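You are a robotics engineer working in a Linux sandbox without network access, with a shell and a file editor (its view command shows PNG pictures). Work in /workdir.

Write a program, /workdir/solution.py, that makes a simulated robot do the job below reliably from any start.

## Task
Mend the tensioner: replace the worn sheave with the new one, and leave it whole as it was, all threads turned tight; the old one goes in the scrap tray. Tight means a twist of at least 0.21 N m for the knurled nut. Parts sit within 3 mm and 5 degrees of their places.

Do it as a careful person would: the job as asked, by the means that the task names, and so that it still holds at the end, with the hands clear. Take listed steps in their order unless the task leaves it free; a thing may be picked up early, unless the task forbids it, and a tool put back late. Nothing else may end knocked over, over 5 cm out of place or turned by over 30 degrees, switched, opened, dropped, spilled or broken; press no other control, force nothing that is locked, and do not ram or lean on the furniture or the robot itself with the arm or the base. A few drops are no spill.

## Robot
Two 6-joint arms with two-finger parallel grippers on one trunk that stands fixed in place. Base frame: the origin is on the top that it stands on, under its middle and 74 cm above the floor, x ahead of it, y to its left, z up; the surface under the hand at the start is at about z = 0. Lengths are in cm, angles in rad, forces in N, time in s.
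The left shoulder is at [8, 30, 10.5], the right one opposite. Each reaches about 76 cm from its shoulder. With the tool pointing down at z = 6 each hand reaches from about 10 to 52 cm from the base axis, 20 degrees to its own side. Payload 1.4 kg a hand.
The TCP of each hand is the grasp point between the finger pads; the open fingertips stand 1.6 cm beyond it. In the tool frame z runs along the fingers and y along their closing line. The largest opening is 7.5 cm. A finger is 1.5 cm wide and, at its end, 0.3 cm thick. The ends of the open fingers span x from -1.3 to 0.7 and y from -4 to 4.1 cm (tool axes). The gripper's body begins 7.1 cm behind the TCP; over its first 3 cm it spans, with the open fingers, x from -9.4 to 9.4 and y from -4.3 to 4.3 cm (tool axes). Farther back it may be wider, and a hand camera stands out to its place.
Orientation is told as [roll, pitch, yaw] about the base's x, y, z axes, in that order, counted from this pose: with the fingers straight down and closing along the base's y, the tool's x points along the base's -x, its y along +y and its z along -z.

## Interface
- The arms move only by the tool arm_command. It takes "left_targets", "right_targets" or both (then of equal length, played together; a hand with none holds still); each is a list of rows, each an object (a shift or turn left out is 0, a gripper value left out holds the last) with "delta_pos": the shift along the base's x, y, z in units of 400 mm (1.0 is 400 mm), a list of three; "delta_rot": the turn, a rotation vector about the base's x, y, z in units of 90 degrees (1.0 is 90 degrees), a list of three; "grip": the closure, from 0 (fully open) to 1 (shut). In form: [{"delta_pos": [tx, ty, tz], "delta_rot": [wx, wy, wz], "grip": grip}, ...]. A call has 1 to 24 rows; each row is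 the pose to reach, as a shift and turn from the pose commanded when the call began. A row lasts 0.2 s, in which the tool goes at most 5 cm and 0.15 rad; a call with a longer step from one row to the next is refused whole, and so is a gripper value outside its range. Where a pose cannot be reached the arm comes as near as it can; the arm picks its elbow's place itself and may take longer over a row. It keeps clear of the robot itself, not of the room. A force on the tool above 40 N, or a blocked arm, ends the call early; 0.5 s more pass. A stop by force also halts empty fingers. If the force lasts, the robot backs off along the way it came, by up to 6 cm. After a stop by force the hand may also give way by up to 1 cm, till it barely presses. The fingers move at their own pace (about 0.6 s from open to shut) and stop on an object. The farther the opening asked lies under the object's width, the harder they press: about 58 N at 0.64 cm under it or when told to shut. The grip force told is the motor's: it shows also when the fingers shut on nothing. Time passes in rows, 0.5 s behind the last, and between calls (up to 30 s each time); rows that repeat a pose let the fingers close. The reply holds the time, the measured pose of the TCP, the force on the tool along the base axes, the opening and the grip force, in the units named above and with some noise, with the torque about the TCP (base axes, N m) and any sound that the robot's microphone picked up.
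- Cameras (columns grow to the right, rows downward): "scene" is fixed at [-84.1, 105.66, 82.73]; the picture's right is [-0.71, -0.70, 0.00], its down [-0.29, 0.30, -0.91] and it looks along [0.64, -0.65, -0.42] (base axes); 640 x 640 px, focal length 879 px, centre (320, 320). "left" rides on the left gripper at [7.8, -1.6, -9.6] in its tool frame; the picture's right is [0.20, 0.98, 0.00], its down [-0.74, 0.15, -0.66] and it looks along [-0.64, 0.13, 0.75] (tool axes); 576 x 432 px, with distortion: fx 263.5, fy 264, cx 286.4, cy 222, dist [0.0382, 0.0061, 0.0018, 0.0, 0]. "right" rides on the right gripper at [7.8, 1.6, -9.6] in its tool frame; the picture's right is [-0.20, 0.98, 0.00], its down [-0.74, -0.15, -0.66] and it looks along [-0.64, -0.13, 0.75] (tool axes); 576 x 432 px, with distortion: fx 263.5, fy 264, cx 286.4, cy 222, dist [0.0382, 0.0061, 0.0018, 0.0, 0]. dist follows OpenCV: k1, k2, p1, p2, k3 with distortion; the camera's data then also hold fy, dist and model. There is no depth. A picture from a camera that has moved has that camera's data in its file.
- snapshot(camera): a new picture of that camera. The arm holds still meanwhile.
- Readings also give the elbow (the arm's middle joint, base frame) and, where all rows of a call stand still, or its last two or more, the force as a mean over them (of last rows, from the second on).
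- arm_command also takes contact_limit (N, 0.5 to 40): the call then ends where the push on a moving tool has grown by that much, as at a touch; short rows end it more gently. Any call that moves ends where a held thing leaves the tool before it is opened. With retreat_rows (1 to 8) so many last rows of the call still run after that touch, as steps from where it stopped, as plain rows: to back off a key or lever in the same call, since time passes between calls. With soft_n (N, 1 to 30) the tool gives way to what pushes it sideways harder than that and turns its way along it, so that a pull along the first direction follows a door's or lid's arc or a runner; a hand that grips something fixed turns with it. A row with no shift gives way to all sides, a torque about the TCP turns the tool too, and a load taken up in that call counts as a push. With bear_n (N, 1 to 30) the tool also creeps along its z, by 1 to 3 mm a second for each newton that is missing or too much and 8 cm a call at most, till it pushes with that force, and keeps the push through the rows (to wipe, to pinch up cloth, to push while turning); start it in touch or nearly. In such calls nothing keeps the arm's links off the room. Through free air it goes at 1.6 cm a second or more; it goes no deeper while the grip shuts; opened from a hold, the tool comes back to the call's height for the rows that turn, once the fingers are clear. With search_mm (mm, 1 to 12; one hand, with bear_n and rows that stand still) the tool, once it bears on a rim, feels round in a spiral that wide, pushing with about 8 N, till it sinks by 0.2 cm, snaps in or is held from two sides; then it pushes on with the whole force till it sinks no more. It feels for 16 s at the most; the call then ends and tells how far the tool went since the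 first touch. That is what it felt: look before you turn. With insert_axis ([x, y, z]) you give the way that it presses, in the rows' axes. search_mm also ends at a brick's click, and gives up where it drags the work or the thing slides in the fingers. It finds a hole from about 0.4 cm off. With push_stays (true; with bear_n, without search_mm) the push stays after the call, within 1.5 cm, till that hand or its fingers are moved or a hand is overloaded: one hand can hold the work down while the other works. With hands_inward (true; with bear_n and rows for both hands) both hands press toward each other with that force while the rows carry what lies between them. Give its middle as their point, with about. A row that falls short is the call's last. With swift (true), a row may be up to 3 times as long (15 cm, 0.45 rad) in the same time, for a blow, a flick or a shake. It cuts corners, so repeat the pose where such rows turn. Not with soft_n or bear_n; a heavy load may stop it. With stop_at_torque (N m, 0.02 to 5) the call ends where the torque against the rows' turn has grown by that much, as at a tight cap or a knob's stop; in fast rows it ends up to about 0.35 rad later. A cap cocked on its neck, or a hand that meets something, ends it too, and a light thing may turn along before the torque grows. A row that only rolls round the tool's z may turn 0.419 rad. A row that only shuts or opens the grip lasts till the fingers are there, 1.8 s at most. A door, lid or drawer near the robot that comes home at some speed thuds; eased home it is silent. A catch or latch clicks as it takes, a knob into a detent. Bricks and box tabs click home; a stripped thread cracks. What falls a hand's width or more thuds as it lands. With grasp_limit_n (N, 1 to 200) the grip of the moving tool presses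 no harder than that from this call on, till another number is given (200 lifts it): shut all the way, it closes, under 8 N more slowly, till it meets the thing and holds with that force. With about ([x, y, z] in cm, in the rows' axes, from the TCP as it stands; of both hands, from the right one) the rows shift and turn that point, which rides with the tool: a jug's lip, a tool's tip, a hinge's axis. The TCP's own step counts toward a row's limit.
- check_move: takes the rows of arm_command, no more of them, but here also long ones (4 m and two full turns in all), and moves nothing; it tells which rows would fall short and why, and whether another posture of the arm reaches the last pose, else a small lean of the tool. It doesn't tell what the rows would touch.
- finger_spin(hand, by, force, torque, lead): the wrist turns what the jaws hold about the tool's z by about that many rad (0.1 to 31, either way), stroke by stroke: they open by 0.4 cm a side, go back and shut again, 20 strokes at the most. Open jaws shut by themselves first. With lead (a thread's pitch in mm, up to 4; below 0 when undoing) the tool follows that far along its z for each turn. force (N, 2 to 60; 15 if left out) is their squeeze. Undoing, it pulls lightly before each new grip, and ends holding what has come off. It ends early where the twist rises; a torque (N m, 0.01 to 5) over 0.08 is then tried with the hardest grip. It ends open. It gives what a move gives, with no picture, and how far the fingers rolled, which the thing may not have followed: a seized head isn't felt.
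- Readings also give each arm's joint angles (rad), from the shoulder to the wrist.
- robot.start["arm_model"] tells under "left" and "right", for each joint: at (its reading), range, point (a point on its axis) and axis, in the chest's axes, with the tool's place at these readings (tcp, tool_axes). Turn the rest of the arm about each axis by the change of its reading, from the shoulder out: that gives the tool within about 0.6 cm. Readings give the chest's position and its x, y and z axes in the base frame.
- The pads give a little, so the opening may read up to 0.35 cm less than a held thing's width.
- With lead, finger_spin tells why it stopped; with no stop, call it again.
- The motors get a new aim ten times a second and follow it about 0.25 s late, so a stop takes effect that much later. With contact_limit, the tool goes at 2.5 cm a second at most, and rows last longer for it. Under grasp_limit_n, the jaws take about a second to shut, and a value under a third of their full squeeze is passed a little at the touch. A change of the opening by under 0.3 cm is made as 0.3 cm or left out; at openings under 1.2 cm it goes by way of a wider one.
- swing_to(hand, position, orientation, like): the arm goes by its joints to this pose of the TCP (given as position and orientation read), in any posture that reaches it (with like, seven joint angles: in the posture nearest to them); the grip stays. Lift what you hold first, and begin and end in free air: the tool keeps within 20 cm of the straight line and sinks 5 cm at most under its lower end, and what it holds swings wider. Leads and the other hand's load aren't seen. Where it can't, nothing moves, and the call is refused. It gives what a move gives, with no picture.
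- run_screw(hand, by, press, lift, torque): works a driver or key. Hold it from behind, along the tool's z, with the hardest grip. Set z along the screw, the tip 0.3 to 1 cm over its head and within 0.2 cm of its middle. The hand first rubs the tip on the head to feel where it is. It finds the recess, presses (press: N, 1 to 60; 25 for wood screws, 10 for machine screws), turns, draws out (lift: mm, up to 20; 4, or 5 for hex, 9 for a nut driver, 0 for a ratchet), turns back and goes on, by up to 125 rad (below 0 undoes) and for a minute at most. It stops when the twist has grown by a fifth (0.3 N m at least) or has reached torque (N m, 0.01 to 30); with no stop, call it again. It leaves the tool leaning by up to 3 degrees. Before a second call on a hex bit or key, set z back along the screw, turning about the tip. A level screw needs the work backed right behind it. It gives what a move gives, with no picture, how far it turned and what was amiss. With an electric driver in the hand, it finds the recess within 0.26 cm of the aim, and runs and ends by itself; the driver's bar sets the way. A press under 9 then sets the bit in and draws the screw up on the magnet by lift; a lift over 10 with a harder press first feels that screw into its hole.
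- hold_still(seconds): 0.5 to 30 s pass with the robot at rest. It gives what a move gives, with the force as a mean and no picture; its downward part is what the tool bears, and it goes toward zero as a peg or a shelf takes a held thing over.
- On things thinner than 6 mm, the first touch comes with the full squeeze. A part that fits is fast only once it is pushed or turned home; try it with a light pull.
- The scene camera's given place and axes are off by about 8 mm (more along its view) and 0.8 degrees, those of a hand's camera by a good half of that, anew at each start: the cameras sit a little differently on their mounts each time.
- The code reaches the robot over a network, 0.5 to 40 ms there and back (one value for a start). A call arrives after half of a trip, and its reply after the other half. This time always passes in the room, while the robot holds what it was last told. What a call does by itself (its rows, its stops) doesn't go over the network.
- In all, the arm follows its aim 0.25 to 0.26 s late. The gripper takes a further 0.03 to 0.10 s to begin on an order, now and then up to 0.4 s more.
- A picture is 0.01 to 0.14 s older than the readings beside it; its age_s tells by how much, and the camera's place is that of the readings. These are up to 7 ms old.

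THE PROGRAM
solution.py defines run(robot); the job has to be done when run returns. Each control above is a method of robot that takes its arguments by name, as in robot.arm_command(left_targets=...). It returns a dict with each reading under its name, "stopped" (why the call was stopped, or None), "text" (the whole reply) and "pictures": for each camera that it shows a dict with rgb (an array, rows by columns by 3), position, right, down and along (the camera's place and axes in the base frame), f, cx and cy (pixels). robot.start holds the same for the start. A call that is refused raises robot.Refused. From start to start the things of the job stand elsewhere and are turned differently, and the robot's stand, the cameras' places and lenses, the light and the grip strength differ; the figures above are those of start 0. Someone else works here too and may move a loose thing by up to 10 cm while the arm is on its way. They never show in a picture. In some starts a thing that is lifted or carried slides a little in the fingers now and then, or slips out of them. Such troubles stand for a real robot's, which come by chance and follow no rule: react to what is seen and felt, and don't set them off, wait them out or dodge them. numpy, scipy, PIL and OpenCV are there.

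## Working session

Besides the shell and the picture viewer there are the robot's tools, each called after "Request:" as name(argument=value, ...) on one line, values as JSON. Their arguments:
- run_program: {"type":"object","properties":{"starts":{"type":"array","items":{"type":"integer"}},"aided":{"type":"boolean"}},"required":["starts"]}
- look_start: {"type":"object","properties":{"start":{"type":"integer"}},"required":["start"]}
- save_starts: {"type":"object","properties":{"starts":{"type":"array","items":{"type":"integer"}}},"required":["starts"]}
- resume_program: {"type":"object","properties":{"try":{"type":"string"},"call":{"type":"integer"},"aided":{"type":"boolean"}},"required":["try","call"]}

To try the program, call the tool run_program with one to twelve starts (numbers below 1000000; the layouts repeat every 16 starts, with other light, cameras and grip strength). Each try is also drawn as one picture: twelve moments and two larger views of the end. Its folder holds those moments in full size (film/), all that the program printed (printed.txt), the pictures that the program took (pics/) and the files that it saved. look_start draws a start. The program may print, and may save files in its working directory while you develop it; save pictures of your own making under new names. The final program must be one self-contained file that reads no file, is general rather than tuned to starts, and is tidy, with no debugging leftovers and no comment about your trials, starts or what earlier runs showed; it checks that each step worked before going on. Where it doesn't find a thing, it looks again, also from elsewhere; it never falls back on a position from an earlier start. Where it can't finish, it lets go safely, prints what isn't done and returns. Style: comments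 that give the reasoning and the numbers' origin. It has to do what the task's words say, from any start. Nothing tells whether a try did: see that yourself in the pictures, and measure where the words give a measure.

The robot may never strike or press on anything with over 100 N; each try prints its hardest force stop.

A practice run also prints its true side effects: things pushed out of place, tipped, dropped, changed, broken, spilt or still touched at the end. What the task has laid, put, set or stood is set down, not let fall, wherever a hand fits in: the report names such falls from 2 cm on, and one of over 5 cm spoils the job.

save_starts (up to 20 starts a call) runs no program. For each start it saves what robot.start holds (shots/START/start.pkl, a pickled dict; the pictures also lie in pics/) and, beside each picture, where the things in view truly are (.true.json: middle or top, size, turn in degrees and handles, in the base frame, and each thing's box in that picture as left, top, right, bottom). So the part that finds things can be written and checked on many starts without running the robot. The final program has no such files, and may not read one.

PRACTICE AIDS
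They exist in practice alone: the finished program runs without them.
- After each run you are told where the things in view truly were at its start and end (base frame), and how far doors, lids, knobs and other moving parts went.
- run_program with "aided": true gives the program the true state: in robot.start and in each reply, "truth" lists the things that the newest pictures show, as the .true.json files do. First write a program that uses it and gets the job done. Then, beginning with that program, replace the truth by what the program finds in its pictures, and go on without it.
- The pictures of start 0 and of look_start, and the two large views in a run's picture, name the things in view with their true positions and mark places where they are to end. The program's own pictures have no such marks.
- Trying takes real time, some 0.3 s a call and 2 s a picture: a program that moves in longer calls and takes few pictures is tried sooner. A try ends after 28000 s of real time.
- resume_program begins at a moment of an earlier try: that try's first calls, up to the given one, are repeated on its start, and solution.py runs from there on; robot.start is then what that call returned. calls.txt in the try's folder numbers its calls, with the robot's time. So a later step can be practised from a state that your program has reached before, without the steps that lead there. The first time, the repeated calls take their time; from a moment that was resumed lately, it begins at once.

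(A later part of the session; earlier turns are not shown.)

```bash
cd /workdir && cat src/0_doc.txt src/a_geometry.py src/c_shapes.py src/d_arm.py
```

```text
"""Replaces the worn sheave of the tensioner.

The two nuts, the tie bar and whatever else lies over the worn sheave are taken off and laid on the
bench. The worn sheave goes into the scrap tray and the new one onto its seat; then all is put back
in the reverse order, and the nuts are tightened to a measured twist.

The motors tell the hands' poses only to some degrees, while the bores leave a millimetre. So every
picture is fitted with drawings of the parts, which gives the true pose of the hand, of what it holds
and of what lies about. Each move is checked that way; one that went wrong is planned anew from what
is then seen. Lengths are in cm, angles in rad.
"""
from contextlib import suppress
from functools import cached_property, lru_cache
from itertools import product

import cv2
import numpy as np
from scipy.linalg import block_diag
from scipy.spatial import ConvexHull
from scipy.spatial.transform import Rotation

# ---------------------------------------------------------------- poses (4 x 4, cm and rad)
DEG = np.pi / 180
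UP = np.array([0., 0., 1.])
DOWN = np.diag([-1., 1., -1.])      # the tool's axes at orientation [0, 0, 0]


def frame(R=np.eye(3), p=(0, 0, 0)):
    T = np.eye(4)
    T[:3, :3], T[:3, 3] = R, p
    return T


def inv(T):
    return frame(T[:3, :3].T, -T[:3, :3].T @ T[:3, 3])


def apply(T, points):
    return np.asarray(points) @ T[:3, :3].T + T[:3, 3]


def turn(vector):
    return Rotation.from_rotvec(vector).as_matrix()


def rotvec(R):
    return Rotation.from_matrix(R).as_rotvec()


def twist(x):
    return frame(turn(x[3:]), x[:3])


def untwist(T):
    return np.r_[T[:3, 3], rotvec(T[:3, :3])]


def at(x, y, z=0., yaw=0.):
    return frame(turn([0, 0, yaw]), (x, y, z))


def gap(A, B):
    """Shift and turn, in base axes, that take pose A to pose B."""
    return np.r_[B[:3, 3] - A[:3, 3], rotvec(B[:3, :3] @ A[:3, :3].T)]


def apart(A, B, lever=10):
    """How far two poses differ, with a turn counted as at the end of a lever."""
    return norm(gap(A, B) * np.repeat([1, lever], 3))


def moved(T, x):
    """Pose T shifted by x[:3] and turned about its own origin by x[3:], in base axes."""
    return frame(turn(x[3:]) @ T[:3, :3], T[:3, 3] + x[:3])


def between(A, B, shift, angle):
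    """Poses from after A up to B, no farther apart than a shift and an angle."""
    x = gap(A, B)
    n = int(max(norm(x[:3]) / shift, norm(x[3:]) / angle)) + 1
    return [moved(A, x * k / n) for k in range(1, n + 1)]


def raised(T, dz):
    return at(0, 0, dz) @ T


def yaw_of(T):
    return np.arctan2(-T[0, 1], T[1, 1])


def at_height(pose, z):
    return raised(pose, z - pose[2, 3])


def upright(pose):
    return at(*pose[:3, 3], yaw_of(pose))


def tilt_of(pose):
    return np.arccos(np.clip(pose[2, 2], -1, 1))


def facing(pose, yaw):
    """The pose turned about its own z until its y is as near as it gets to that of a yaw."""
    z = pose[:3, 2]
    x = np.cross([-np.sin(yaw), np.cos(yaw), 0], z)
    return frame(np.c_[x / norm(x), np.cross(z, x) / norm(x), z], pose[:3, 3])


def wrap(angle, period=2 * np.pi):
    return (angle + period / 2) % period - period / 2


def norm(v):
    return float(np.linalg.norm(v))


# ---------------------------------------------------------------- the parts' drawings
# All sizes were measured on the parts with the hand cameras. A part's origin is the middle of its
# underside, and the fingers close along its y.
POST_Y = 5.5
STACK_Z = (1.83, 4.22, 5.16, 7.53)      # seats of sheave, spacer, sheave, spacer on each post
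BAR_Z, NUT_Z = 8.47, 9.46
SHOULDER_Z, STUD_TOP = 8.5, 10.52       # where a post's shaft ends, and where its thread does
TRAY_FLOOR = 0.4


def box(hx, hy, z0, z1, x=0., y=0.):
    return [(x + a * hx, y + b * hy, z) for a in (-1, 1) for b in (-1, 1) for z in (z0, z1)]


class Kind:
    """What things of one kind share. `half` is the footprint: (radius,) or (half length, half width).
    The fingers take it where it is `width` wide, with their tips at height `tips` and the middle of
    the touch at height `pads`. If it misses its post, it comes to stand at the height `rim`.
    `proof` is the share of its edges that shows it: a right fit finds over 0.6, a wrong one under 0.3."""

    def __init__(self, solid, paint, half, height, width=0., tips=0., pads=0., rim=0., proof=0.45, two_faced=False):
        self.solid, self.paint, self.half, self.height = solid, paint, np.array(half), height
        self.width, self.tips, self.pads, self.rim, self.proof = width, tips, pads, rim, proof
        self.round, self.radius = len(half) == 1, norm(half)
        self.girth = 2 * np.pi * self.radius if self.round else 4 * sum(half)
        self.opening = width + 1.6      # leaves 0.8 a side, over twice the arm's lag
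        # The turns that leave it as it looks, and a spread of those that a fall may have given it.
        self.twins = [at(0, 0, 0, yaw * DEG) @ self.tipped(0, over)
                      for yaw in range(0, 360, 2 if self.round else 180) for over in [0, 180][:1 + two_faced]]
        tumbles = [(0, 0), (0, 180)][:2 - two_faced] + [(axis, 25) for axis in (0, 90, 180, 270)]
        tumbles += [(axis, 90) for axis in range(0, 180 if two_faced else 360, 45)] if self.round else [(0, 60), (0, -60)]
        self.tumbles = [self.tipped(*tumble) for tumble in tumbles]

    def tipped(self, axis, angle):
        """A turn about a level axis through its middle; both in degrees."""
        middle = at(0, 0, self.height / 2)
        return middle @ frame(turn(angle * DEG * turn(axis * DEG * UP)[:, 0])) @ inv(middle)

    def twin(self, pose, like):
        """Of the poses that look the same, the one that is turned most like another."""
        return max((pose @ twin for twin in self.twins), key=lambda T: np.sum(T[:3, :3] * like[:3, :3]))

    def bottom(self, pose):
        return apply(pose, self.solid.skin)[:, 2].min()

    def margin(self, xy):
        """How far points lie outside the footprint."""
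        return np.hypot(*xy.T) - self.radius if self.round else (abs(xy) - self.half).max(1)

    def grip(self, lean, quarters=0):
        """The hand's pose in the frame of a part that lies so many quarter turns about its y from upright.
        The hand leans about the same line, the closing line, so the pads stay flat on the part."""
        # The tips' lowest corner goes well below the middle of a part on its rim, and else stays off the bench.
        depth = (self.pads - self.tips, 0.9, self.height - self.pads - 0.15)[abs(quarters)]
        # Leaning inward, the pad's lowest corner is its far one, so the touch moves there.
        tip = np.array([min(0, 1.1 * lean) - 0.05, 0, TIP])
        R = turn([0, -lean, 0]) @ DOWN
        z = TIP * np.cos(lean) + FINGER_CUTS[0][0] * abs(np.sin(lean)) - depth
        return frame(turn([0, quarters * 90 * DEG, 0]), self.pads * UP) @ frame(R, (-(R @ tip)[0], 0, z))


def sheave_kind(paint):
    # The rim is wider than the fingers open, so a sheave is taken by its hub.
    solid = Solid([(0, 0, .04, .25, 4.5, 0, paint), (0, 0, 1.03, 1.22, 4.5, 0, paint), (0, 0, 0, 1.23, 3.9, 0, paint),
                   (0, 0, .01, 2.36, 1.78, 0, paint)] + [(0, 0, z, z + .002, 1.38, 0, STEEL) for z in (-.002, 2.36)])
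    return Kind(solid, paint, (4.5,), 2.36, 3.6, 1.5, 1.9, SHOULDER_Z)


def tray_kind():
    # Four upright walls, 0.5 thick, that meet in rounded corners.
    half, cut = np.array([7.5, 6.75]), np.array([(0, .9), (.25, .25), (.5, .5)])
    ends = [[(side * x, end * y) for x, y in half - cut for end in (-1, 1)] for side in (-1, 1)]
    sides = [[(end * x, side * y) for x, y in half - cut[:, ::-1] for end in (-1, 1)] for side in (-1, 1)]
    hulls = [[(x, y, z) for x, y in wall for z in (0, 3.2)] for wall in ends + sides] + [box(7.1, 6.35, 0, TRAY_FLOOR)]
    # In shade it is hardly darker than the bench: a right fit may find only 0.37 of its edges, a wrong one 0.18.
    return Kind(Solid([], [(corners, GREY) for corners in hulls]), GREY, half, 3.2, proof=0.25)


SHEAVE, WORN, TRAY = sheave_kind(YELLOW), sheave_kind(BROWN), tray_kind()
SPACER = Kind(Solid([(0, 0, .01, .9, 1.305, .855, BLACK)]), BLACK, (1.33,), .92, 2.7, .25, .5, SHOULDER_Z, two_faced=True)
NUT = Kind(Solid([(0, 0, 0, .53, .8, 0, BRASS), (0, 0, .53, 1.38, 1.46, 0, BRASS)]
                 + [(0, 0, z, z + .002, .42, 0, HOLE) for z in (-.002, 1.38)]), BRASS, (1.46,), 1.38, 2.85, .42, .95, STUD_TOP)
BAR = Kind(Solid([], [(box(7.49, 1.49, 0, .97), RED)]), RED, (7.49, 1.49), .97, 3., .2, .55, STUD_TOP, two_faced=True)
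# The plate has four bolts, two posts and, toward the robot, a label as pale as the bench.
PLATE = Kind(Solid(
    [(a * 4.9, b * 10.4, 1.2, top, r, 0, STEEL) for a in (-1, 1) for b in (-1, 1) for top, r in ((1.3, .65), (1.58, .46))]
    + [(0, b * POST_Y, 1.2, top, r, 0, STEEL) for b in (-1, 1) for top, r in ((SHOULDER_Z - .1, .75), (STUD_TOP - .06, .4))],
    [(box(5.98, 11.48, .15, 1.) + box(5.78, 11.28, 0, 1.2), BLUE), (box(.1, 4.1, -.05, .9, x=-5.92), TABLE)]),
    BLUE, (6, 11.5), 1.2)
LEAFLET = 12        # it is too pale to be made out, but stands at least this far behind the tensioner's middle
LEVELS = (0, 1.5, 3.5, 6.4, 9)          # heights at which a fallen part may come to lie, at most 1.5 cm off

# The mast's foot, neck and backward-leaning pole, the arms' feet and their mounting plates, all as far out
# as the robot itself refuses to go.
ROBOT = Solid([(0, 0, 0, 8, 5.5, 0, GREY), (0, 0, 8, 14, 4.5, 0, GREY)] + [(6, y, 0, 17, 6.2, 0, GREY) for y in (-30, 30)],
              [(box(3, 3, 11, 12) + box(3, 3, 51, 52, x=-14), GREY)] + [(box(4, 10.5, 0, .5, 6, y), GREY) for y in (-30, 30)])

# Cuts through a finger, from the tip up: near x, far x, z, then its outer and inner face at the near
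# and at the far edge (from the pad's plane).
FINGER_CUTS = [(.62, -.59, 1.49, .27, 0, .27, 0), (.63, -2.89, -1.2, .74, .06, .36, .06),
               (.64, -4.1, -2.5, 1.27, .37, .67, .17), (.65, -5.8, -4.88, 2.25, .45, 1., .05),
               (.65, -6., -5.6, 2.45, .6, 2., .6)]
TIP = 1.5
CAMERA = [(11.2, y, -9.6) for y in np.linspace(-4, 4, 5)]       # its outer edge, for either hand


def finger_cuts(opening, side):
    return [[(x, side * (opening / 2 + t), z) for x, t in ((near, a), (near, b), (far, c), (far, d))]
            for near, far, z, a, b, c, d in FINGER_CUTS]


@lru_cache(64)
def hand_solids(opening):
    """The fingers' ends, whose outline is sharp, and the rest of the gripper, in the tool's frame."""
    sides = [finger_cuts(opening, side) for side in (-1, 1)]
    return (Solid([], [(cuts[i] + cuts[i + 1], FINGER) for cuts in sides for i in (0, 1)]),
            Solid([], [(sum(cuts[2:], []), FINGER) for cuts in sides] + [(box(3.2, 7.2, -9, -5.6, x=-2.6), FINGER)]))


@lru_cache(16)
def hand_skin(opening):
    """Points on the fingers, the gripper's body (its stated size), the camera and the wrist, in the tool's frame."""
    fingers = [np.linspace(a, b, 4).reshape(-1, 3) for side in (-1, 1) for cuts in [finger_cuts(opening, side)]
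               for a, b in zip(cuts, cuts[1:])]
    body = [(x, y, -7.1) for x in np.linspace(-9.4, 9.4, 9) for y in np.linspace(-4.3, 4.3, 5)]
    return np.concatenate(fingers + [body, CAMERA, box(3.5, 3.5, -17, -12, x=-4.4)])
# ---------------------------------------------------------------- an arm
JOINTS = [0, 1, 3, 4, 5, 6]     # the third reading is no joint of these arms
# The hand is not where the motors say. The error is taken as linear in 24 faults, here with their
# likely sizes: each joint's offset and scale, and a shift and turn of the tool and of the arm's foot.
FAULTS = np.repeat([.035, .015, .2, .01, .7, .02], [6, 6, 3, 3, 3, 3])
PLAY = np.repeat([.08, .004], 3)        # what these leave unexplained from one picture to the next
CROSS_Z = 12.2      # things travel at this height: the nuts' tops (10.9), the arm's sag (0.6) and 0.7 to spare
SWEEP = 72 * DEG    # within this heading an arm stays 15 cm off the mast, and its hand can turn freely
MOTOR = 4.7         # the wrist's motor is a block of twice this size


class Mishap(Exception):
    """Something went otherwise than planned; the part in hand is tried again."""


class Arm:
    """Poses are true ones, except `read` and `aim`, which are as the motors tell and take them."""

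    def __init__(self, robot, name):
        self.robot, self.name, self.inward = robot, name, -1 if name == 'left' else 1
        start = robot.start
        model, chest = start['arm_model'][name], np.array(start['chest position'])
        self.home, self.limits = np.array(model['at'])[JOINTS], np.array(model['range'])[JOINTS]
        self.points, self.axes = np.array(model['point'])[JOINTS] + chest, np.array(model['axis'])[JOINTS]
        self.axes /= np.linalg.norm(self.axes, axis=1)[:, None]
        self.tool = frame(Rotation.from_matrix(np.array(model['tool_axes']).T).as_matrix(), model['tcp'] + chest)
        self.foot = self.points[0, :2]
        self.faults, self.fault_doubt, self.residue = np.zeros(len(FAULTS)), np.diag(FAULTS ** 2), np.zeros(6)
        self.held, self.resting, self.barred = None, False, []
        self.note(start)
        self.aim = self.read
        self.view = View(start['pictures'][name])
        self.told_mount = self.mount = inv(self.read) @ self.view.pose
        self.mount_share = 0
        self.fit_mount()

    def note(self, reply):
        n = self.name
        self.read = frame(Rotation.from_euler('xyz', reply[n + '_orientation']).as_matrix() @ DOWN, reply[n + '_position'])
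        self.joints = np.array(reply[n + '_joint angles'])[JOINTS]
        self.opening, self.torque = reply[n + '_grip_width'], reply[n + '_ft_torque'][2]

    def snapshot(self):
        self.view = View(self.robot.snapshot(camera=self.name)['pictures'][self.name])
        self.read, self.residue = self.view.pose @ inv(self.told_mount), np.zeros(6)

    def hand_bodies(self):
        return [Body(solid, np.eye(4), carried=True, used=False) for solid in hand_solids(round(self.opening, 1))]

    def fit_mount(self):
        """Finds where the camera really sits from how it sees the fingers; the clearest picture counts."""
        tips, rest = hand_solids(self.opening)
        bodies = [Body(tips, np.eye(4)), Body(rest, np.eye(4), used=False)]
        doubt = np.diag(np.repeat([.5, .003], 3) ** 2)
        mount, _ = fit(self.view, self.told_mount, doubt, np.eye(4), bodies, (45, 30, 15, 6, 3, 2))
        if share(bodies) > self.mount_share:
            self.mount, self.mount_share = mount, share(bodies)

    # -- kinematics
    def forward(self, q):
        """The tool's pose at these joint angles, and its Jacobian."""
        T, columns = np.eye(4), []
        for point, axis, R in zip(self.points, self.axes, turn(self.axes * (q - self.home)[:, None])):
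            columns.append((apply(T, point), T[:3, :3] @ axis))
            T = T @ frame(R, point - R @ point)
        T = T @ self.tool
        point, axis = np.array(columns).transpose(1, 0, 2)
        return T, np.c_[np.cross(axis, T[:3, 3] - point), axis].T

    def solve(self, T):
        """Joint angles for a pose, by damped least squares; None if there are none."""
        scale = np.repeat([1, 20], 3)       # a turn counts as at the end of a 20 cm hand
        q = self.home.copy()
        q[0], q[5] = self.heading(T[:, 3]) * self.axes[0, 2], self.spin(T) * self.axes[5, 2]
        for _ in range(20):
            now, J = self.forward(q)
            miss, J = gap(now, T) * scale, J * scale[:, None]
            if norm(miss) < 0.02:
                return q
            step = np.linalg.solve(J.T @ J + 0.5 * np.eye(6), J.T @ miss)
            q += step * min(1, 0.4 / abs(step).max())
        return None

    def reaches(self, T):
        """Whether a pose leaves every joint 0.04 rad for corrections."""
        q = self.solve(self.as_read(T)) if 7 < self.radius(T[:, 3]) < 55 else None
        return q is not None and np.minimum(q - self.limits[:, 0], self.limits[:, 1] - q).min() > 0.04

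    def radius(self, point):
        return norm(point[:2] - self.foot)

    def heading(self, point):
        return np.arctan2(*(point[:2] - self.foot)[::-1])

    def spin(self, T):
        return wrap(yaw_of(T) - self.heading(T[:, 3]))

    def wrist(self, T):
        """The middle of the wrist's motor at a pose: by the arm's model 3.9 cm off the hand's axis, away from the foot."""
        hub = apply(T, (-4.4, 0, -16.6))
        outward = np.cross(T[:3, 2], turn(self.heading(hub) * UP)[:, 1])
        return hub + 3.9 * outward / norm(outward)

    def ahead(self, T):
        """A pose swung about the foot until its heading is within SWEEP."""
        heading = self.heading(T[:, 3])
        return at(*self.foot, 0, np.clip(heading, -SWEEP, SWEEP) - heading) @ at(*-self.foot) @ T

    def clears_robot(self, read, opening):
        """Whether the hand is clear of the robot at a pose as read, for that is what the robot goes by."""
        # It wants 0.4 cm round the hand, 1.2 round the camera, and 7.5 round the other arm's foot for that one's elbow.
        pieces = (apply(read, hand_skin(opening)), 0.5), (apply(read, CAMERA), 1.4), (self.wrist(read)[None], MOTOR + 0.5)
        return all(min(ROBOT.distance(p).min(), np.linalg.norm(p[:, :2] - self.foot * (1, -1), axis=1).min() - 7.5) > room
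                   for p, room in pieces)

    def gets_to(self, T, lift, opening):
        """Whether the hand can swing over a pose and come down to it, the last `lift` cm without turning."""
        low = self.as_read(T)
        if not (self.clears_robot(low, opening) and self.reaches(T) and self.reaches(raised(T, lift))):
            return False
        top = self.as_read(self.aloft(T))
        return all(self.clears_robot(P, opening) for P in between(low, top, 2.5, 1) + [*self.path(top, self.ahead(top))])

    def lowest(self, T):
        """The height of the lowest point of the hand and of what it holds, at a pose."""
        points = [hand_skin(0)] + ([apply(self.held.pose, self.held.kind.solid.skin)] if self.held else [])
        return apply(T, np.concatenate(points))[:, 2].min()

    def over(self, T, z):
        """A pose moved up or down until that lowest point is at a height."""
        return raised(T, z - self.lowest(T))

    def aloft(self, T):
        """The pose over T in which all that the hand bears is at CROSS_Z. The joints reach less up
        there, so it may have to swing toward an outward lean."""
        easy = at(0, 0, 0, self.heading(T[:, 3])) @ frame(turn([0, -24 * DEG, 0]) @ turn(self.spin(T) * UP) @ DOWN)
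        swing = gap(T, easy) * (0, 0, 0, 1, 1, 1)
        poses = [self.over(moved(T, s * swing), CROSS_Z) for s in np.linspace(0, 1, 9)]
        return next(filter(self.reaches, poses), poses[0])

    def outlook(self, heading, radius):
        """A pose from which the camera sees the bench, with the fingers 2.5 cm above all on it."""
        return at(*self.foot, 0, heading) @ frame(turn([0, -6 * DEG, 0]) @ DOWN, (radius, 0, 15))

    # -- the error of the readings, learnt from the pictures by a Kalman filter
    def levers(self, q):
        """How each fault shifts and turns the tool."""
        T, J = self.forward(q)
        foot = np.eye(6)
        foot[:3, 3:] = np.cross(np.eye(3), T[:3, 3] - np.r_[self.foot, 0]).T
        return np.hstack([J, J * (q - self.home), np.kron(np.eye(2), T[:3, :3]), foot])

    def error(self, q):
        return self.levers(q) @ self.faults + self.residue

    @property
    def pose(self):
        return moved(self.read, self.error(self.joints))

    @property
    def doubt(self):
        A = self.levers(self.joints)
        return A @ self.fault_doubt @ A.T + np.diag(PLAY ** 2)

    def learn(self, pose, doubt):
        """Takes in the pose and covariance that a fit has made of `self.pose` and `self.doubt`."""
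        A, error, before = self.levers(self.joints), gap(self.read, pose), self.doubt
        gain = self.fault_doubt @ A.T @ np.linalg.inv(before)
        self.faults = self.faults + gain @ (error - A @ self.faults)
        self.fault_doubt = self.fault_doubt - gain @ (before - doubt) @ gain.T
        self.residue = error - A @ self.faults

    def as_read(self, T):
        q = self.solve(moved(T, -self.error(self.joints)))
        return moved(T, -self.error(self.joints if q is None else q))

    # -- moves
    def send(self, aims, opening=None, **options):
        """Plays aims as rows. Tells whether they ran out; only a stop that was asked for is no mishap."""
        grip = {} if opening is None else {'grip': float(np.clip(1 - opening / 7.5, 0, 1))}
        angle = 0.4 if 'swift' in options else 0.145        # just under what a row may turn
        aims = [T for a, b in zip([self.aim] + aims, aims) for T in between(a, b, 4.5, angle)]
        for i in range(0, len(aims), 24):
            steps = [gap(self.aim, T) for T in aims[i:i + 24]]
            rows = [{'delta_pos': (x[:3] / 40).tolist(), 'delta_rot': (x[3:] / (90 * DEG)).tolist(), **grip} for x in steps]
            try:
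                reply = self.robot.arm_command(**{self.name + '_targets': rows}, **options)
            except self.robot.Refused as refusal:
                raise Mishap(f'a move was refused: {refusal}')
            self.note(reply)
            trouble = reply['stopped'] or ('out of reach' if 'out of reach' in reply['text'] else None)
            self.aim = self.read if trouble else aims[i:i + 24][-1]
            DBG.sent(self, reply, aims[i:i + 24][-1], options)
            if trouble and 'stop_at_torque' in options and 'torque' in trouble:
                return False
            if reply['stopped'] or trouble and apart(self.read, aims[i:i + 24][-1]) > 1:
                raise Mishap(f'the {self.name} arm stopped: {trouble}')
        return True

    def line(self, aim, step=1.5):
        """Goes straight to an aim, `step` cm a row at most."""
        self.send(between(self.aim, aim, step, 0.1) + [aim])

    def go(self, T, step=1.5):
        self.line(self.as_read(T), step)

    def steer(self, T, step=0.7):
        """Moves the aim by what the hand is off a pose, but never over 1.2 cm (12 N) beyond it."""
        goal = self.as_read(T)
        beyond = gap(self.read, self.aim)
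        beyond[:3] *= min(1, 1.2 / (norm(beyond[:3]) + 1e-9))
        self.line(moved(goal, beyond), step)

    def off(self, T):
        """How far the hand is from a pose; a turn counts as at the end of the tie bar's 5.5 cm."""
        x = gap(self.pose, T)
        return max(norm(x[:2]), abs(x[2]) / 1.2, POST_Y * norm(x[3:]))

    def path(self, a, b):
        """Poses from after a up to b: straight, but no nearer to the arm's foot than the nearer end is."""
        # Lean and spin are blended as seen from the foot, for so the poses between two that it reaches are reached too.
        headings, spins = np.array([(self.heading(P[:, 3]), self.spin(P)) for P in (a, b)]).T
        leans = [at(0, 0, 0, -heading) @ frame(P[:3, :3] @ DOWN) @ at(0, 0, 0, -spin)
                 for P, heading, spin in zip((a, b), headings, spins)]
        least = min(self.radius(a[:, 3]), self.radius(b[:, 3]))
        n = int(max(norm(gap(a, b)[:3]) / 2.2, (np.ptp(headings + spins) + norm(gap(*leans))) / 0.11) + 0.99)
        for s in np.linspace(0, 1, n + 1)[1:]:
            p = (1 - s) * a[:3, 3] + s * b[:3, 3]
            p[:2] = self.foot + (p[:2] - self.foot) * max(1, least / self.radius(p))
            spin = at(0, 0, 0, (1 - s) * spins[0] + s * spins[1])
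            yield at(*p, self.heading(p)) @ moved(leans[0], s * gap(*leans)) @ spin @ frame(DOWN)

    def cross(self, T, opening=None):
        """Goes to a far pose. Out at the sides, beside the mast, the arm only swings about its foot."""
        a, b = self.aim, self.as_read(T)
        ends = [a, self.ahead(a), self.ahead(b), b]
        self.send([P for leg in zip(ends, ends[1:]) for P in self.path(*leg)] + [b], opening)
        # In free air the lag should vanish. What stays of it is sag, or a stop that has shifted the robot's aim.
        self.aim = moved(self.aim, gap(self.aim, self.read) / 2)

    def grip(self, opening):
        self.send([self.aim], opening)
```

```bash
cd /workdir && cat src/e_bench.py && sed -n 1,206p src/f_job.py
```

```text
# ---------------------------------------------------------------- what is on the bench
# How far a thing may be off its last known pose (cm and rad, own axes).
LYING = np.array([.5, .5, .001, .0001, .0001, .1])
TUMBLED = np.array([.5, .5, .5, .15, .15, .15])
SEATED = np.array([.07, .07, .02, .002, .002, .005])    # the bores leave 0.11 cm
ON_POST = np.array([.05, .05, .3, .002, .002, .005])
IN_HAND = np.array([.12, .02, .2, .01, .03, .01])       # the pads fix y, but let it slide and swing
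FINE, WIDE = (8, 4, 2, 2), (24, 14, 8, 4, 2, 2)         # px within which edges are sought, round by round


class Thing:
    """`pose` is in the base frame, in the tool's while the thing is held, and None while it is missing.
    A `mounted` thing is on the tensioner, so that the hand's pose can be taken from it. A `fallen` one
    may lie any way up, and on top of other things."""

    def __init__(self, name, kind, seat=None):
        self.name, self.kind, self.seat = name, kind, seat
        self.pose, self.mounted, self.last = seat, seat is not None, None
        self.seen = self.fallen = False

    @property
    def loose(self):
        return TUMBLED if self.fallen else LYING

    def body(self, pose, held, spread):
        if spread is not None and self.kind.round:      # a fit can't tell how a round thing is turned
            spread = np.r_[spread[:5], 1e-5]
        return Body(self.kind.solid, pose, held, spread)

    def lose(self, where, fallen=False):
        self.pose, self.mounted, self.last = None, False, where
        self.fallen |= fallen and self.kind is not TRAY


class Bench:
    """Keeps track of the things and of the hands by fitting their drawings to the hand cameras' pictures."""

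    def __init__(self):
        self.new, self.tray = Thing('new sheave', SHEAVE), Thing('scrap tray', TRAY)
        self.things = []
        DBG.bench = self
        self.bare = np.zeros(GROUND.shape[:2], bool)

    def assemble(self, pose):
        self.plate, self.bar = Thing('plate', PLATE, pose), Thing('tie bar', BAR, pose @ at(0, 0, BAR_Z, 90 * DEG))
        self.nuts, self.stacks = [], []
        for side, y in (('right', -POST_Y), ('left', POST_Y)):
            self.nuts.append(Thing(f'{side} nut', NUT, pose @ at(0, y, NUT_Z)))
            self.stacks.append([Thing(f'{side} {name}', kind, pose @ at(0, y, z)) for name, kind, z in zip(
                ('lower sheave', 'lower spacer', 'upper sheave', 'upper spacer'), (SHEAVE, SPACER) * 2, STACK_Z)])
        self.things = [self.plate, self.bar, self.new, self.tray] + self.nuts + self.stacks[0] + self.stacks[1]

    def bodies(self, arm, gauged=()):
        """All known things as bodies. Loose ones may have been moved, and `gauged` ones may sit at another height."""
        def spread(t):
            if t.mounted:
                return None if t is self.plate else ON_POST if t in gauged else SEATED
            return IN_HAND if t is arm.held else t.loose

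        return {t: t.body(t.pose, t is arm.held, spread(t)) for t in self.things if t.pose is not None}

    def known(self, arm):
        """The known things and the robot, as the camera has them."""
        bodies = [*self.bodies(arm).values(), *arm.hand_bodies(), Body(ROBOT, np.eye(4))]
        return [b.in_camera(arm.pose, arm.mount) for b in bodies]

    def register(self, arm, free, doubt, rough):
        """Fits the arm's picture. Gives the hand's pose, its covariance and the bodies."""
        bodies = self.bodies(arm, free)
        everything, start = [*bodies.values(), *arm.hand_bodies()], None
        if rough:
            fixed = [i for i, t in enumerate(bodies) if t.mounted]
            R = rough_turn(arm.view, Edges(arm.view, self.known(arm), fixed, pitch=8))
            start = arm.pose @ arm.mount @ frame(R) @ inv(arm.mount)
        return *fit(arm.view, arm.pose, doubt, arm.mount, everything, WIDE if rough else FINE, start), bodies

    def look(self, arm, *free):
        """Takes a picture and updates the hand, what it holds and the `free` things, marking each as seen or not."""
        arm.snapshot()
        doubt = arm.doubt
        unsure = np.trace(doubt[3:, 3:]) > (1.2 * DEG) ** 2     # over 5 px: too far for the fine search
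        for rough in (unsure, True):
            pose, left, bodies = self.register(arm, free, doubt, rough)
            fixed = [b for t, b in bodies.items() if t.mounted]
            agrees = share(fixed) > 0.55 or sum(b.expected - b.matched for b in fixed) < 60     # one edge in shade
            if agrees:
                break
            arm.fault_doubt = arm.fault_doubt + np.diag((0.2 * FAULTS) ** 2)
            doubt = arm.doubt
        DBG.look(arm, pose, left, bodies, free)
        if not agrees:
            raise Mishap('the tensioner does not look as expected')
        arm.learn(pose, left)
        for t, b in bodies.items():
            t.seen = share([b]) > t.kind.proof
            if t is arm.held:
                self.follow(arm, t, b)
            elif t.mounted:
                if t.seen and t in free:
                    t.pose = at_height(t.pose, b.pose[2, 3])
            elif b.expected > max(15, 0.4 * self.whole(arm, t.kind, t.pose)):       # else it is hidden or far
                if t.seen:
                    t.pose = b.pose
                if share([b]) < t.kind.proof + 0.2 or t.fallen and t in free:       # another pose may fit better
                    t.lose(t.pose)
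                    self.spot(arm, t, b if t.seen else None)
        for t in self.things:
            if t.pose is None and t not in bodies:
                self.spot(arm, t)

    def whole(self, arm, kind, pose):
        """About how many edge points a thing would show if nothing hid it."""
        return kind.girth * arm.view.focal[0] / (PITCH * norm(pose[:3, 3] - (arm.pose @ arm.mount)[:3, 3]))

    def fit_alone(self, arm, thing, pose, spread):
        """Fits one thing from a rough pose, with the hand and all else fixed."""
        body = thing.body(pose, thing is arm.held, spread)
        others = [Body(b.solid, b.pose, b.carried, used=False) for t, b in self.bodies(arm).items() if t is not thing]
        fit(arm.view, arm.pose, np.eye(6) * 1e-8, arm.mount, [body] + others + arm.hand_bodies(), WIDE[1:])
        DBG.spot(arm, thing, pose, body)
        return body

    def follow(self, arm, thing, body):
        """Updates the held part. If it fits badly, it may have slid or swung farther than a fine fit follows."""
        if body.matched < 0.65 * body.expected - 5:
            starts = [at(x, 0, z) @ thing.pose @ frame(turn([0, swing, 0]))
                      for x, z, swing in product((-.4, .4), (0, .6), (-.2, .2))]
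            other = max((self.fit_alone(arm, thing, pose, 4 * IN_HAND) for pose in starts), key=lambda b: b.matched)
            if share([other]) > max(0.6, share([body]) + 0.15):
                body = other
        thing.seen = share([body]) > thing.kind.proof
        if thing.seen and body.matched > 20:        # fewer points don't tell its distance
            thing.pose = body.pose

    def spot_tensioner(self, arm):
        """Fits the tensioner to a new picture: where the other hand saw it, or round anything like its
        red bar. Gives the hand's position in the tensioner's frame."""
        arm.snapshot()
        hand = [b.in_camera(arm.pose, arm.mount) for b in arm.hand_bodies()]
        before = [self.plate.pose] if self.things else []
        yaw = yaw_of(before[0]) if before else 0     # its two ends are alike
        guesses = [at(*bar[:2, 3], 0, yaw + wrap(yaw_of(bar) - 90 * DEG - yaw, np.pi))
                   for bar in sightings(arm.view, arm.pose @ arm.mount, hand, BAR, BAR_Z)]
        for guess in before + guesses:
            self.assemble(guess)
            pose, _, bodies = self.register(arm, (), np.diag(np.repeat([2, .08], 3) ** 2), True)
            DBG.look(arm, pose, _, bodies, ())
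            # The leaflet's flat drawings match under half of the edges.
            if share(bodies.values()) > 0.6 and sum(b.matched for b in bodies.values()) > 100:
                self.assemble(at_height(upright(arm.pose @ inv(pose) @ guess), 0))
                return (inv(guess) @ pose)[:2, 3]
        self.things = []
        for pose in before:
            self.assemble(pose)
        return None

    def anchor(self, seen, read):
        """Places the tensioner by the two hands' positions, which the motors tell far better than their angles."""
        yaw = np.arctan2(*(read[1] - read[0])[::-1]) - np.arctan2(*(seen[1] - seen[0])[::-1])
        self.assemble(at(*np.mean(read, 0), 0, yaw) @ at(*-np.mean(seen, 0)))

    def brownness(self, arm, sheaves):
        """For each sheave, how many of its edge points are brown, less those that are yellow."""
        order = list(self.bodies(arm))
        edges = Edges(arm.view, self.known(arm), [order.index(t) for t in sheaves])
        inside = edges.uv - 3 * edges.normal
        vote = arm.view.shows(BROWN, inside, YELLOW) - arm.view.shows(YELLOW, inside, BROWN)
        return np.array([vote[edges.body == order.index(t)].sum() for t in sheaves])

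    def note_bare(self, arm):
        uv, expected = level(arm.view, arm.pose @ arm.mount, self.known(arm), 0)
        self.bare |= (expected == TABLE) & (arm.view.shows(TABLE, uv, GREY) > 0.5)

    def spot(self, arm, thing, body=None):
        """Seeks a missing thing in the arm's picture, unless a doubtful fit, `body`, remains the best."""
        kind, found = thing.kind, [] if body is None else [body]
        # The leaflet's drawings and the clipboard's brown edge can pass for a part, above all for one that may lie
        # any way up. So the search keeps before them, or where a thing that stood there may have been moved to.
        last = np.eye(4) if thing.last is None else thing.last
        within = GROUND[..., 0] - kind.radius < self.plate.pose[0, 3] + LEAFLET
        if not thing.fallen:
            within |= np.linalg.norm(GROUND - last[:2, 3], axis=-1) < 12
        for z in LEVELS if thing.fallen else [0]:
            for place in sightings(arm.view, arm.pose @ arm.mount, self.known(arm), kind, z, within):
                for tumble in kind.tumbles if thing.fallen else [np.eye(4)]:
                    other = self.fit_alone(arm, thing, place @ tumble, 2 * thing.loose)
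                    # A mere glimpse of the outline proves nothing, and one picture tells the height within 0.8 cm.
                    glimpse = min(0.4, kind.proof + 0.05) * self.whole(arm, kind, other.pose)
                    if (other.matched > glimpse and share([other]) > kind.proof + 0.1
                            and self.hover(thing, other.pose) < 0.8 and self.stands_out(arm, other)):
                        found.append(other)

        def merit(b):
            """Seen from one side, two lies may fit alike. Then the likelier is taken: one that is flat
            or on the rim, the same as before, and neither in the air nor in the bench."""
            steady = not 0.1 < abs(b.pose[2, 2]) < 0.98
            as_before = norm(gap(last, kind.twin(b.pose, last))[3:]) < 20 * DEG
            fitting = (b.matched - (b.expected - b.matched) / 2) / self.whole(arm, kind, b.pose)
            return fitting + 0.06 * steady + 0.1 * as_before - 0.2 * self.hover(thing, b.pose)

        thing.seen = bool(found)
        if found:
            thing.pose = kind.twin(max(found, key=merit).pose, last)

    def stands_out(self, arm, body):
        """Whether a body's outline has the due colours on both sides. For a real part over 0.3 of it has;
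        for a drawing on the leaflet, which has other drawn parts round it, next to none."""
        edges = Edges(arm.view, [body.in_camera(arm.pose, arm.mount)] + self.known(arm), [0])
        inside = arm.view.shows(edges.inner, edges.uv - 3 * edges.normal, edges.outer)
        outside = arm.view.shows(edges.outer, edges.uv + 3 * edges.normal, edges.inner)
        return inside @ outside > 0.25 * (len(edges.uv) + 5)

    def hover(self, thing, pose):
        """How far a fallen thing at this pose would be from lying on something."""
        skin = apply(pose, thing.kind.solid.skin)
        return abs(min(skin[:, 2].min(), self.clearance(skin, thing).min())) if thing.fallen else 0

    def clearance(self, points, but):
        """How near each point is to the known things, but for one."""
        return np.min([t.kind.solid.distance(apply(inv(t.pose), points))
                       for t in self.things if t.pose is not None and t is not but], 0)

    def is_bare(self, kind, pose):
        """Whether a thing would have 1.5 cm of free bench round it."""
        under = kind.margin(apply(inv(pose), np.c_[GROUND.reshape(-1, 2), np.zeros(self.bare.size)])[:, :2]) < 1.5
        return self.bare.ravel()[under].mean() > 0.97


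# ---------------------------------------------------------------- the job
# The hand leans outward by one of the first three, and so reaches 40, 45 or 49 cm at that height. The others
# serve in tight places. Beyond -40 degrees the gripper's body would meet the bench, and beyond 42 the camera.
LEANS = np.array([8, 14, 20, 0, -10, -20, 30, -30, -40, 42]) * DEG
SPINS = np.array([0, 30, -30, 60, -60, 90, -90, 15, -15, 45, -45, 75, -75, 105, -105]) * DEG
PRESS = 0.35        # an aim this far below a touch presses with 4 N
TIGHT = 0.38        # N m over the joints' friction: 0.21 asked, plus four times the reading's noise
PARK, SCRAP, SEAT = 'on the bench', 'in the scrap tray', 'on the tensioner'


def excess(lean):
    """By how much a lean goes beyond what the hand can do over the bench."""
    return lean - np.clip(lean, LEANS.min(), LEANS.max())


class Job:
    def __init__(self, robot):
        self.arms = [Arm(robot, 'right'), Arm(robot, 'left')]
        self.bench = Bench()
        self.todo = ['find the tensioner and its worn sheave', 'replace the sheave']

    # -- getting about
    def rise(self, arm, step=1.5):
        try:
            if arm.lowest(arm.pose) < CROSS_Z - 0.7:
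                arm.go(arm.aloft(arm.pose), step)
        except Mishap:
            heading = arm.heading(arm.pose[:, 3])
            if abs(heading) > SWEEP:        # there the robot itself may be in the way, so the next try starts nearer the open
                way = gap(arm.pose, arm.ahead(arm.outlook(heading, 28)))[:3]
                arm.go(at(*3 * way / norm(way)) @ arm.pose, step)
            raise

    def rest(self, arm):
        if not arm.resting:
            self.rise(arm)
            arm.cross(arm.outlook(-40 * DEG * arm.inward, 28))        # with the elbow away from the other arm
            arm.resting = True

    def travel(self, arm, T, opening=None):
        for other in self.arms:
            if other is not arm:
                self.rest(other)
        arm.resting = False
        self.rise(arm)
        arm.cross(T, opening)

    def settle(self, arm, wanted, tolerance, *free):
        """Brings the hand to the pose that `wanted` gives, which may change with each picture."""
        for _ in range(4):
            for _ in range(4):      # friction swallows the first corrections
                if arm.off(wanted()) > 0.7 * tolerance:
                    arm.steer(wanted())
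                if norm(gap(arm.read, arm.aim)[:3]) > 1.5:      # in free air it lags by under half of that
                    arm.send([arm.read])
                    raise Mishap('something blocks the hand')
            self.watch(arm, *free)
            if arm.off(wanted()) < tolerance:
                return
        if arm.off(wanted()) > 0.5:
            raise Mishap('the hand does not get to its place')

    def watch(self, arm, *free):
        """Looks, and makes sure that the held part and the free things are where they should be."""
        before = [thing.pose for thing in free]
        self.bench.look(arm, *free)
        if arm.held and arm.opening < arm.held.kind.width - 0.8:
            raise Mishap(f'the {arm.held.name} has left the fingers')
        for thing, pose in zip(free, before):
            if not thing.mounted and not thing.seen:
                thing.lose(pose, fallen=True)       # it may have been knocked over
            if thing.pose is None or not thing.mounted and apart(pose, thing.pose, 4) > 2:
                raise Mishap(f'the {thing.name} is not where it was')

    # -- finding things
    def outlooks(self, arm):
        """Views that cover all that a hand reaches, the middle of the bench first."""
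        return [arm.outlook(heading * DEG * arm.inward, radius)
                for heading, radius in ((68, 16), (28, 16), (-12, 16), (-50, 16), (-20, 28), (20, 28), (55, 28))]

    def outlook_on(self, arm, point, short):
        """A view from `short` cm before a point."""
        return arm.outlook(np.clip(arm.heading(point), -SWEEP, SWEEP), np.clip(arm.radius(point) - short, 16, 33))

    def find_tensioner(self, arm):
        """Gives the hand's position as seen from the tensioner, and as read."""
        views = self.outlooks(arm)
        if self.bench.things:       # the farther apart the two hands stay, the better they tell its bearing
            views = [arm.outlook(heading * DEG * arm.inward, 16) for heading in (28, 48)]
            views += [self.outlook_on(arm, self.bench.plate.pose[:, 3], short) for short in (14, 8)] + self.outlooks(arm)
        for T in views:
            self.travel(arm, T, 7.5)
            seen = self.bench.spot_tensioner(arm)
            arm.fit_mount()
            if seen is not None:
                return seen, arm.read[:2, 3]
        raise Mishap('the tensioner is nowhere to be seen')

    def survey(self):
        """Finds the tensioner and its worn sheave, and learns each arm's errors on it while looking round."""
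        bench = self.bench
        self.find_tensioner(self.arms[0])
        bench.anchor(*zip(*[self.find_tensioner(arm) for arm in self.arms]))
        sheaves = [t for stack in bench.stacks for t in stack[::2]]
        brown = np.zeros(len(sheaves))
        for arm in self.arms[::-1]:
            for T in [self.outlook_on(arm, bench.plate.pose[:, 3], short) for short in (16, 8)] + self.outlooks(arm)[:4]:
                self.travel(arm, T)
                self.glance(arm)
                brown += bench.brownness(arm, sheaves)
        DBG.note('brown', brown)
        if brown.max() < 10:
            raise Mishap('no sheave looks worn')
        worn = sheaves[brown.argmax()]
        worn.name, worn.kind = 'worn sheave', WORN
        return True

    def glance(self, arm):
        self.bench.look(arm)
        self.bench.note_bare(arm)

    def search(self, thing):
        """Looks for a missing thing: round its last place, then everywhere, nearest first."""
        views = [(arm, T) for arm in self.arms for T in self.outlooks(arm)]
        if thing.last is not None:
            point = thing.last[:, 3]
            views.sort(key=lambda view: norm(view[1][:2, 3] - point[:2]))
            for arm, short in product(self.nearest(point), (8, 16, 0)):
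                if thing.pose is None:
                    self.peer(arm, self.outlook_on(arm, point, short), thing)
        for view in views:
            if thing.pose is None:
                thing.last = None
                self.peer(*view, thing)
        if thing.pose is None:
            thing.lose(None, fallen=True)
            raise Mishap(f'the {thing.name} is nowhere to be seen')
        return True

    def peer(self, arm, T, thing):
        """Looks for the thing from a pose. A drawing on the leaflet would seem to move when the camera does."""
        self.travel(arm, T, None if arm.held else 7.5)
        self.glance(arm)
        if thing.pose is not None:
            first = thing.pose
            arm.cross(arm.outlook(arm.heading(T[:, 3]), arm.radius(T[:, 3]) + (5 if arm.radius(T[:, 3]) < 22 else -5)))
            self.bench.look(arm, thing)
            if thing.pose is not None and norm(gap(first, thing.pose)[:3]) > 2.5:
                thing.lose(first)

    # -- planning
    def nearest(self, *points):
        return sorted(self.arms, key=lambda arm: max(map(arm.radius, points)))

    def has_room(self, arm, thing, stance, grip, opening):
        """Whether the hand can come straight down to its grip on the thing, and go up again, clear of all else."""
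        hand, skin = stance @ grip, hand_skin(opening)
        if any(apart(hand, pose) < 3 for pose in arm.barred):
            return False
        leaflet = max(self.bench.plate.pose[0, 3] + LEAFLET, hand[0, 3] + 6)        # its foot; it leans back
        fingers, bulk = apply(hand, skin[skin[:, 2] > -7]), apply(hand, skin[skin[:, 2] <= -7])
        # The fingers are known to the millimetre; the bulk behind them and the wrist's motor are not.
        for piece, radius, room in ((fingers, 0, 0.15), (bulk, 0, 1), ([arm.wrist(hand)], MOTOR, 1)):
            points = np.concatenate([piece + dz * UP for dz in (0, 2, 5)])
            if ((points[:, 0] - points[:, 2] / 2).max() + radius > leaflet
                    or self.bench.clearance(points, thing).min() < radius + room):
                return False
        # A steep lean is needed near the bench only.
        lift = min(CROSS_Z - thing.kind.bottom(stance), 6 if -hand[2, 2] < np.cos(25 * DEG) else CROSS_Z)
        return arm.gets_to(hand, lift, opening)

    def stances(self, arm, thing, grip, pose, any_yaw=False):
        """Turnings of the thing, put at a pose, in which the hand has room with this grip."""
        straight = arm.heading(pose[:, 3]) - yaw_of(pose @ grip)
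        for yaw in straight + SPINS if any_yaw or thing.kind.round else [0]:
            turned = moved(pose, np.r_[0, 0, 0, yaw * UP])
            if self.has_room(arm, thing, turned, grip, thing.kind.opening):
                yield turned

    def holds(self, arm, kind, pose, plain):
        """Stances and grips for a part at a pose, the best first: all, or only the `plain` ones."""
        turned = [facing(pose, arm.heading(pose[:, 3]) + spin) for spin in SPINS] if kind.round else [pose]
        # The bar can be taken from either side and, at a pinch, off its middle.
        shifts = [[np.eye(4)]] if kind.round else [[at(x, 0, 0, yaw) for yaw in (0, np.pi)] for x in (0, 3, -3)]
        for sides, rank in product(shifts[:1] if plain else shifts, range(3 if plain else len(LEANS))):
            for stance, side in product(turned, sides):
                # A part that is not upright is taken leaning so that the hand can turn it up as far as may be.
                roll = np.arctan2(stance[2, 0], stance[2, 2])
                quarters = int(wrap(roll + 45 * DEG) // (90 * DEG))
                leans = sorted(LEANS, key=lambda lean: abs(excess(wrap(lean - quarters * 90 * DEG))))
                if abs(stance[2, 1]) < 0.6:     # else one finger would have to get under it
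                    yield stance, side @ kind.grip(leans[rank], quarters)

    def way(self, thing, start, goal):
        """An arm, grip and stance to take the thing at `start` such that it can be put at `goal`, if one is given."""
        kind = thing.kind
        floor = kind.bottom(start)
        for arm in self.nearest(start[:, 3], (start if goal is None else goal)[:, 3]):
            for stance, grip in self.holds(arm, kind, start, goal is not None):
                points = apply(grip, hand_skin(kind.opening))
                if (kind.solid.distance(points).min() > 0.1 and apply(stance, points)[:, 2].min() > floor + 0.1
                        and self.has_room(arm, thing, stance, grip, kind.opening)
                        and (goal is None or next(self.stances(arm, thing, grip, goal), None) is not None)):
                    return arm, grip, stance
        return None
```

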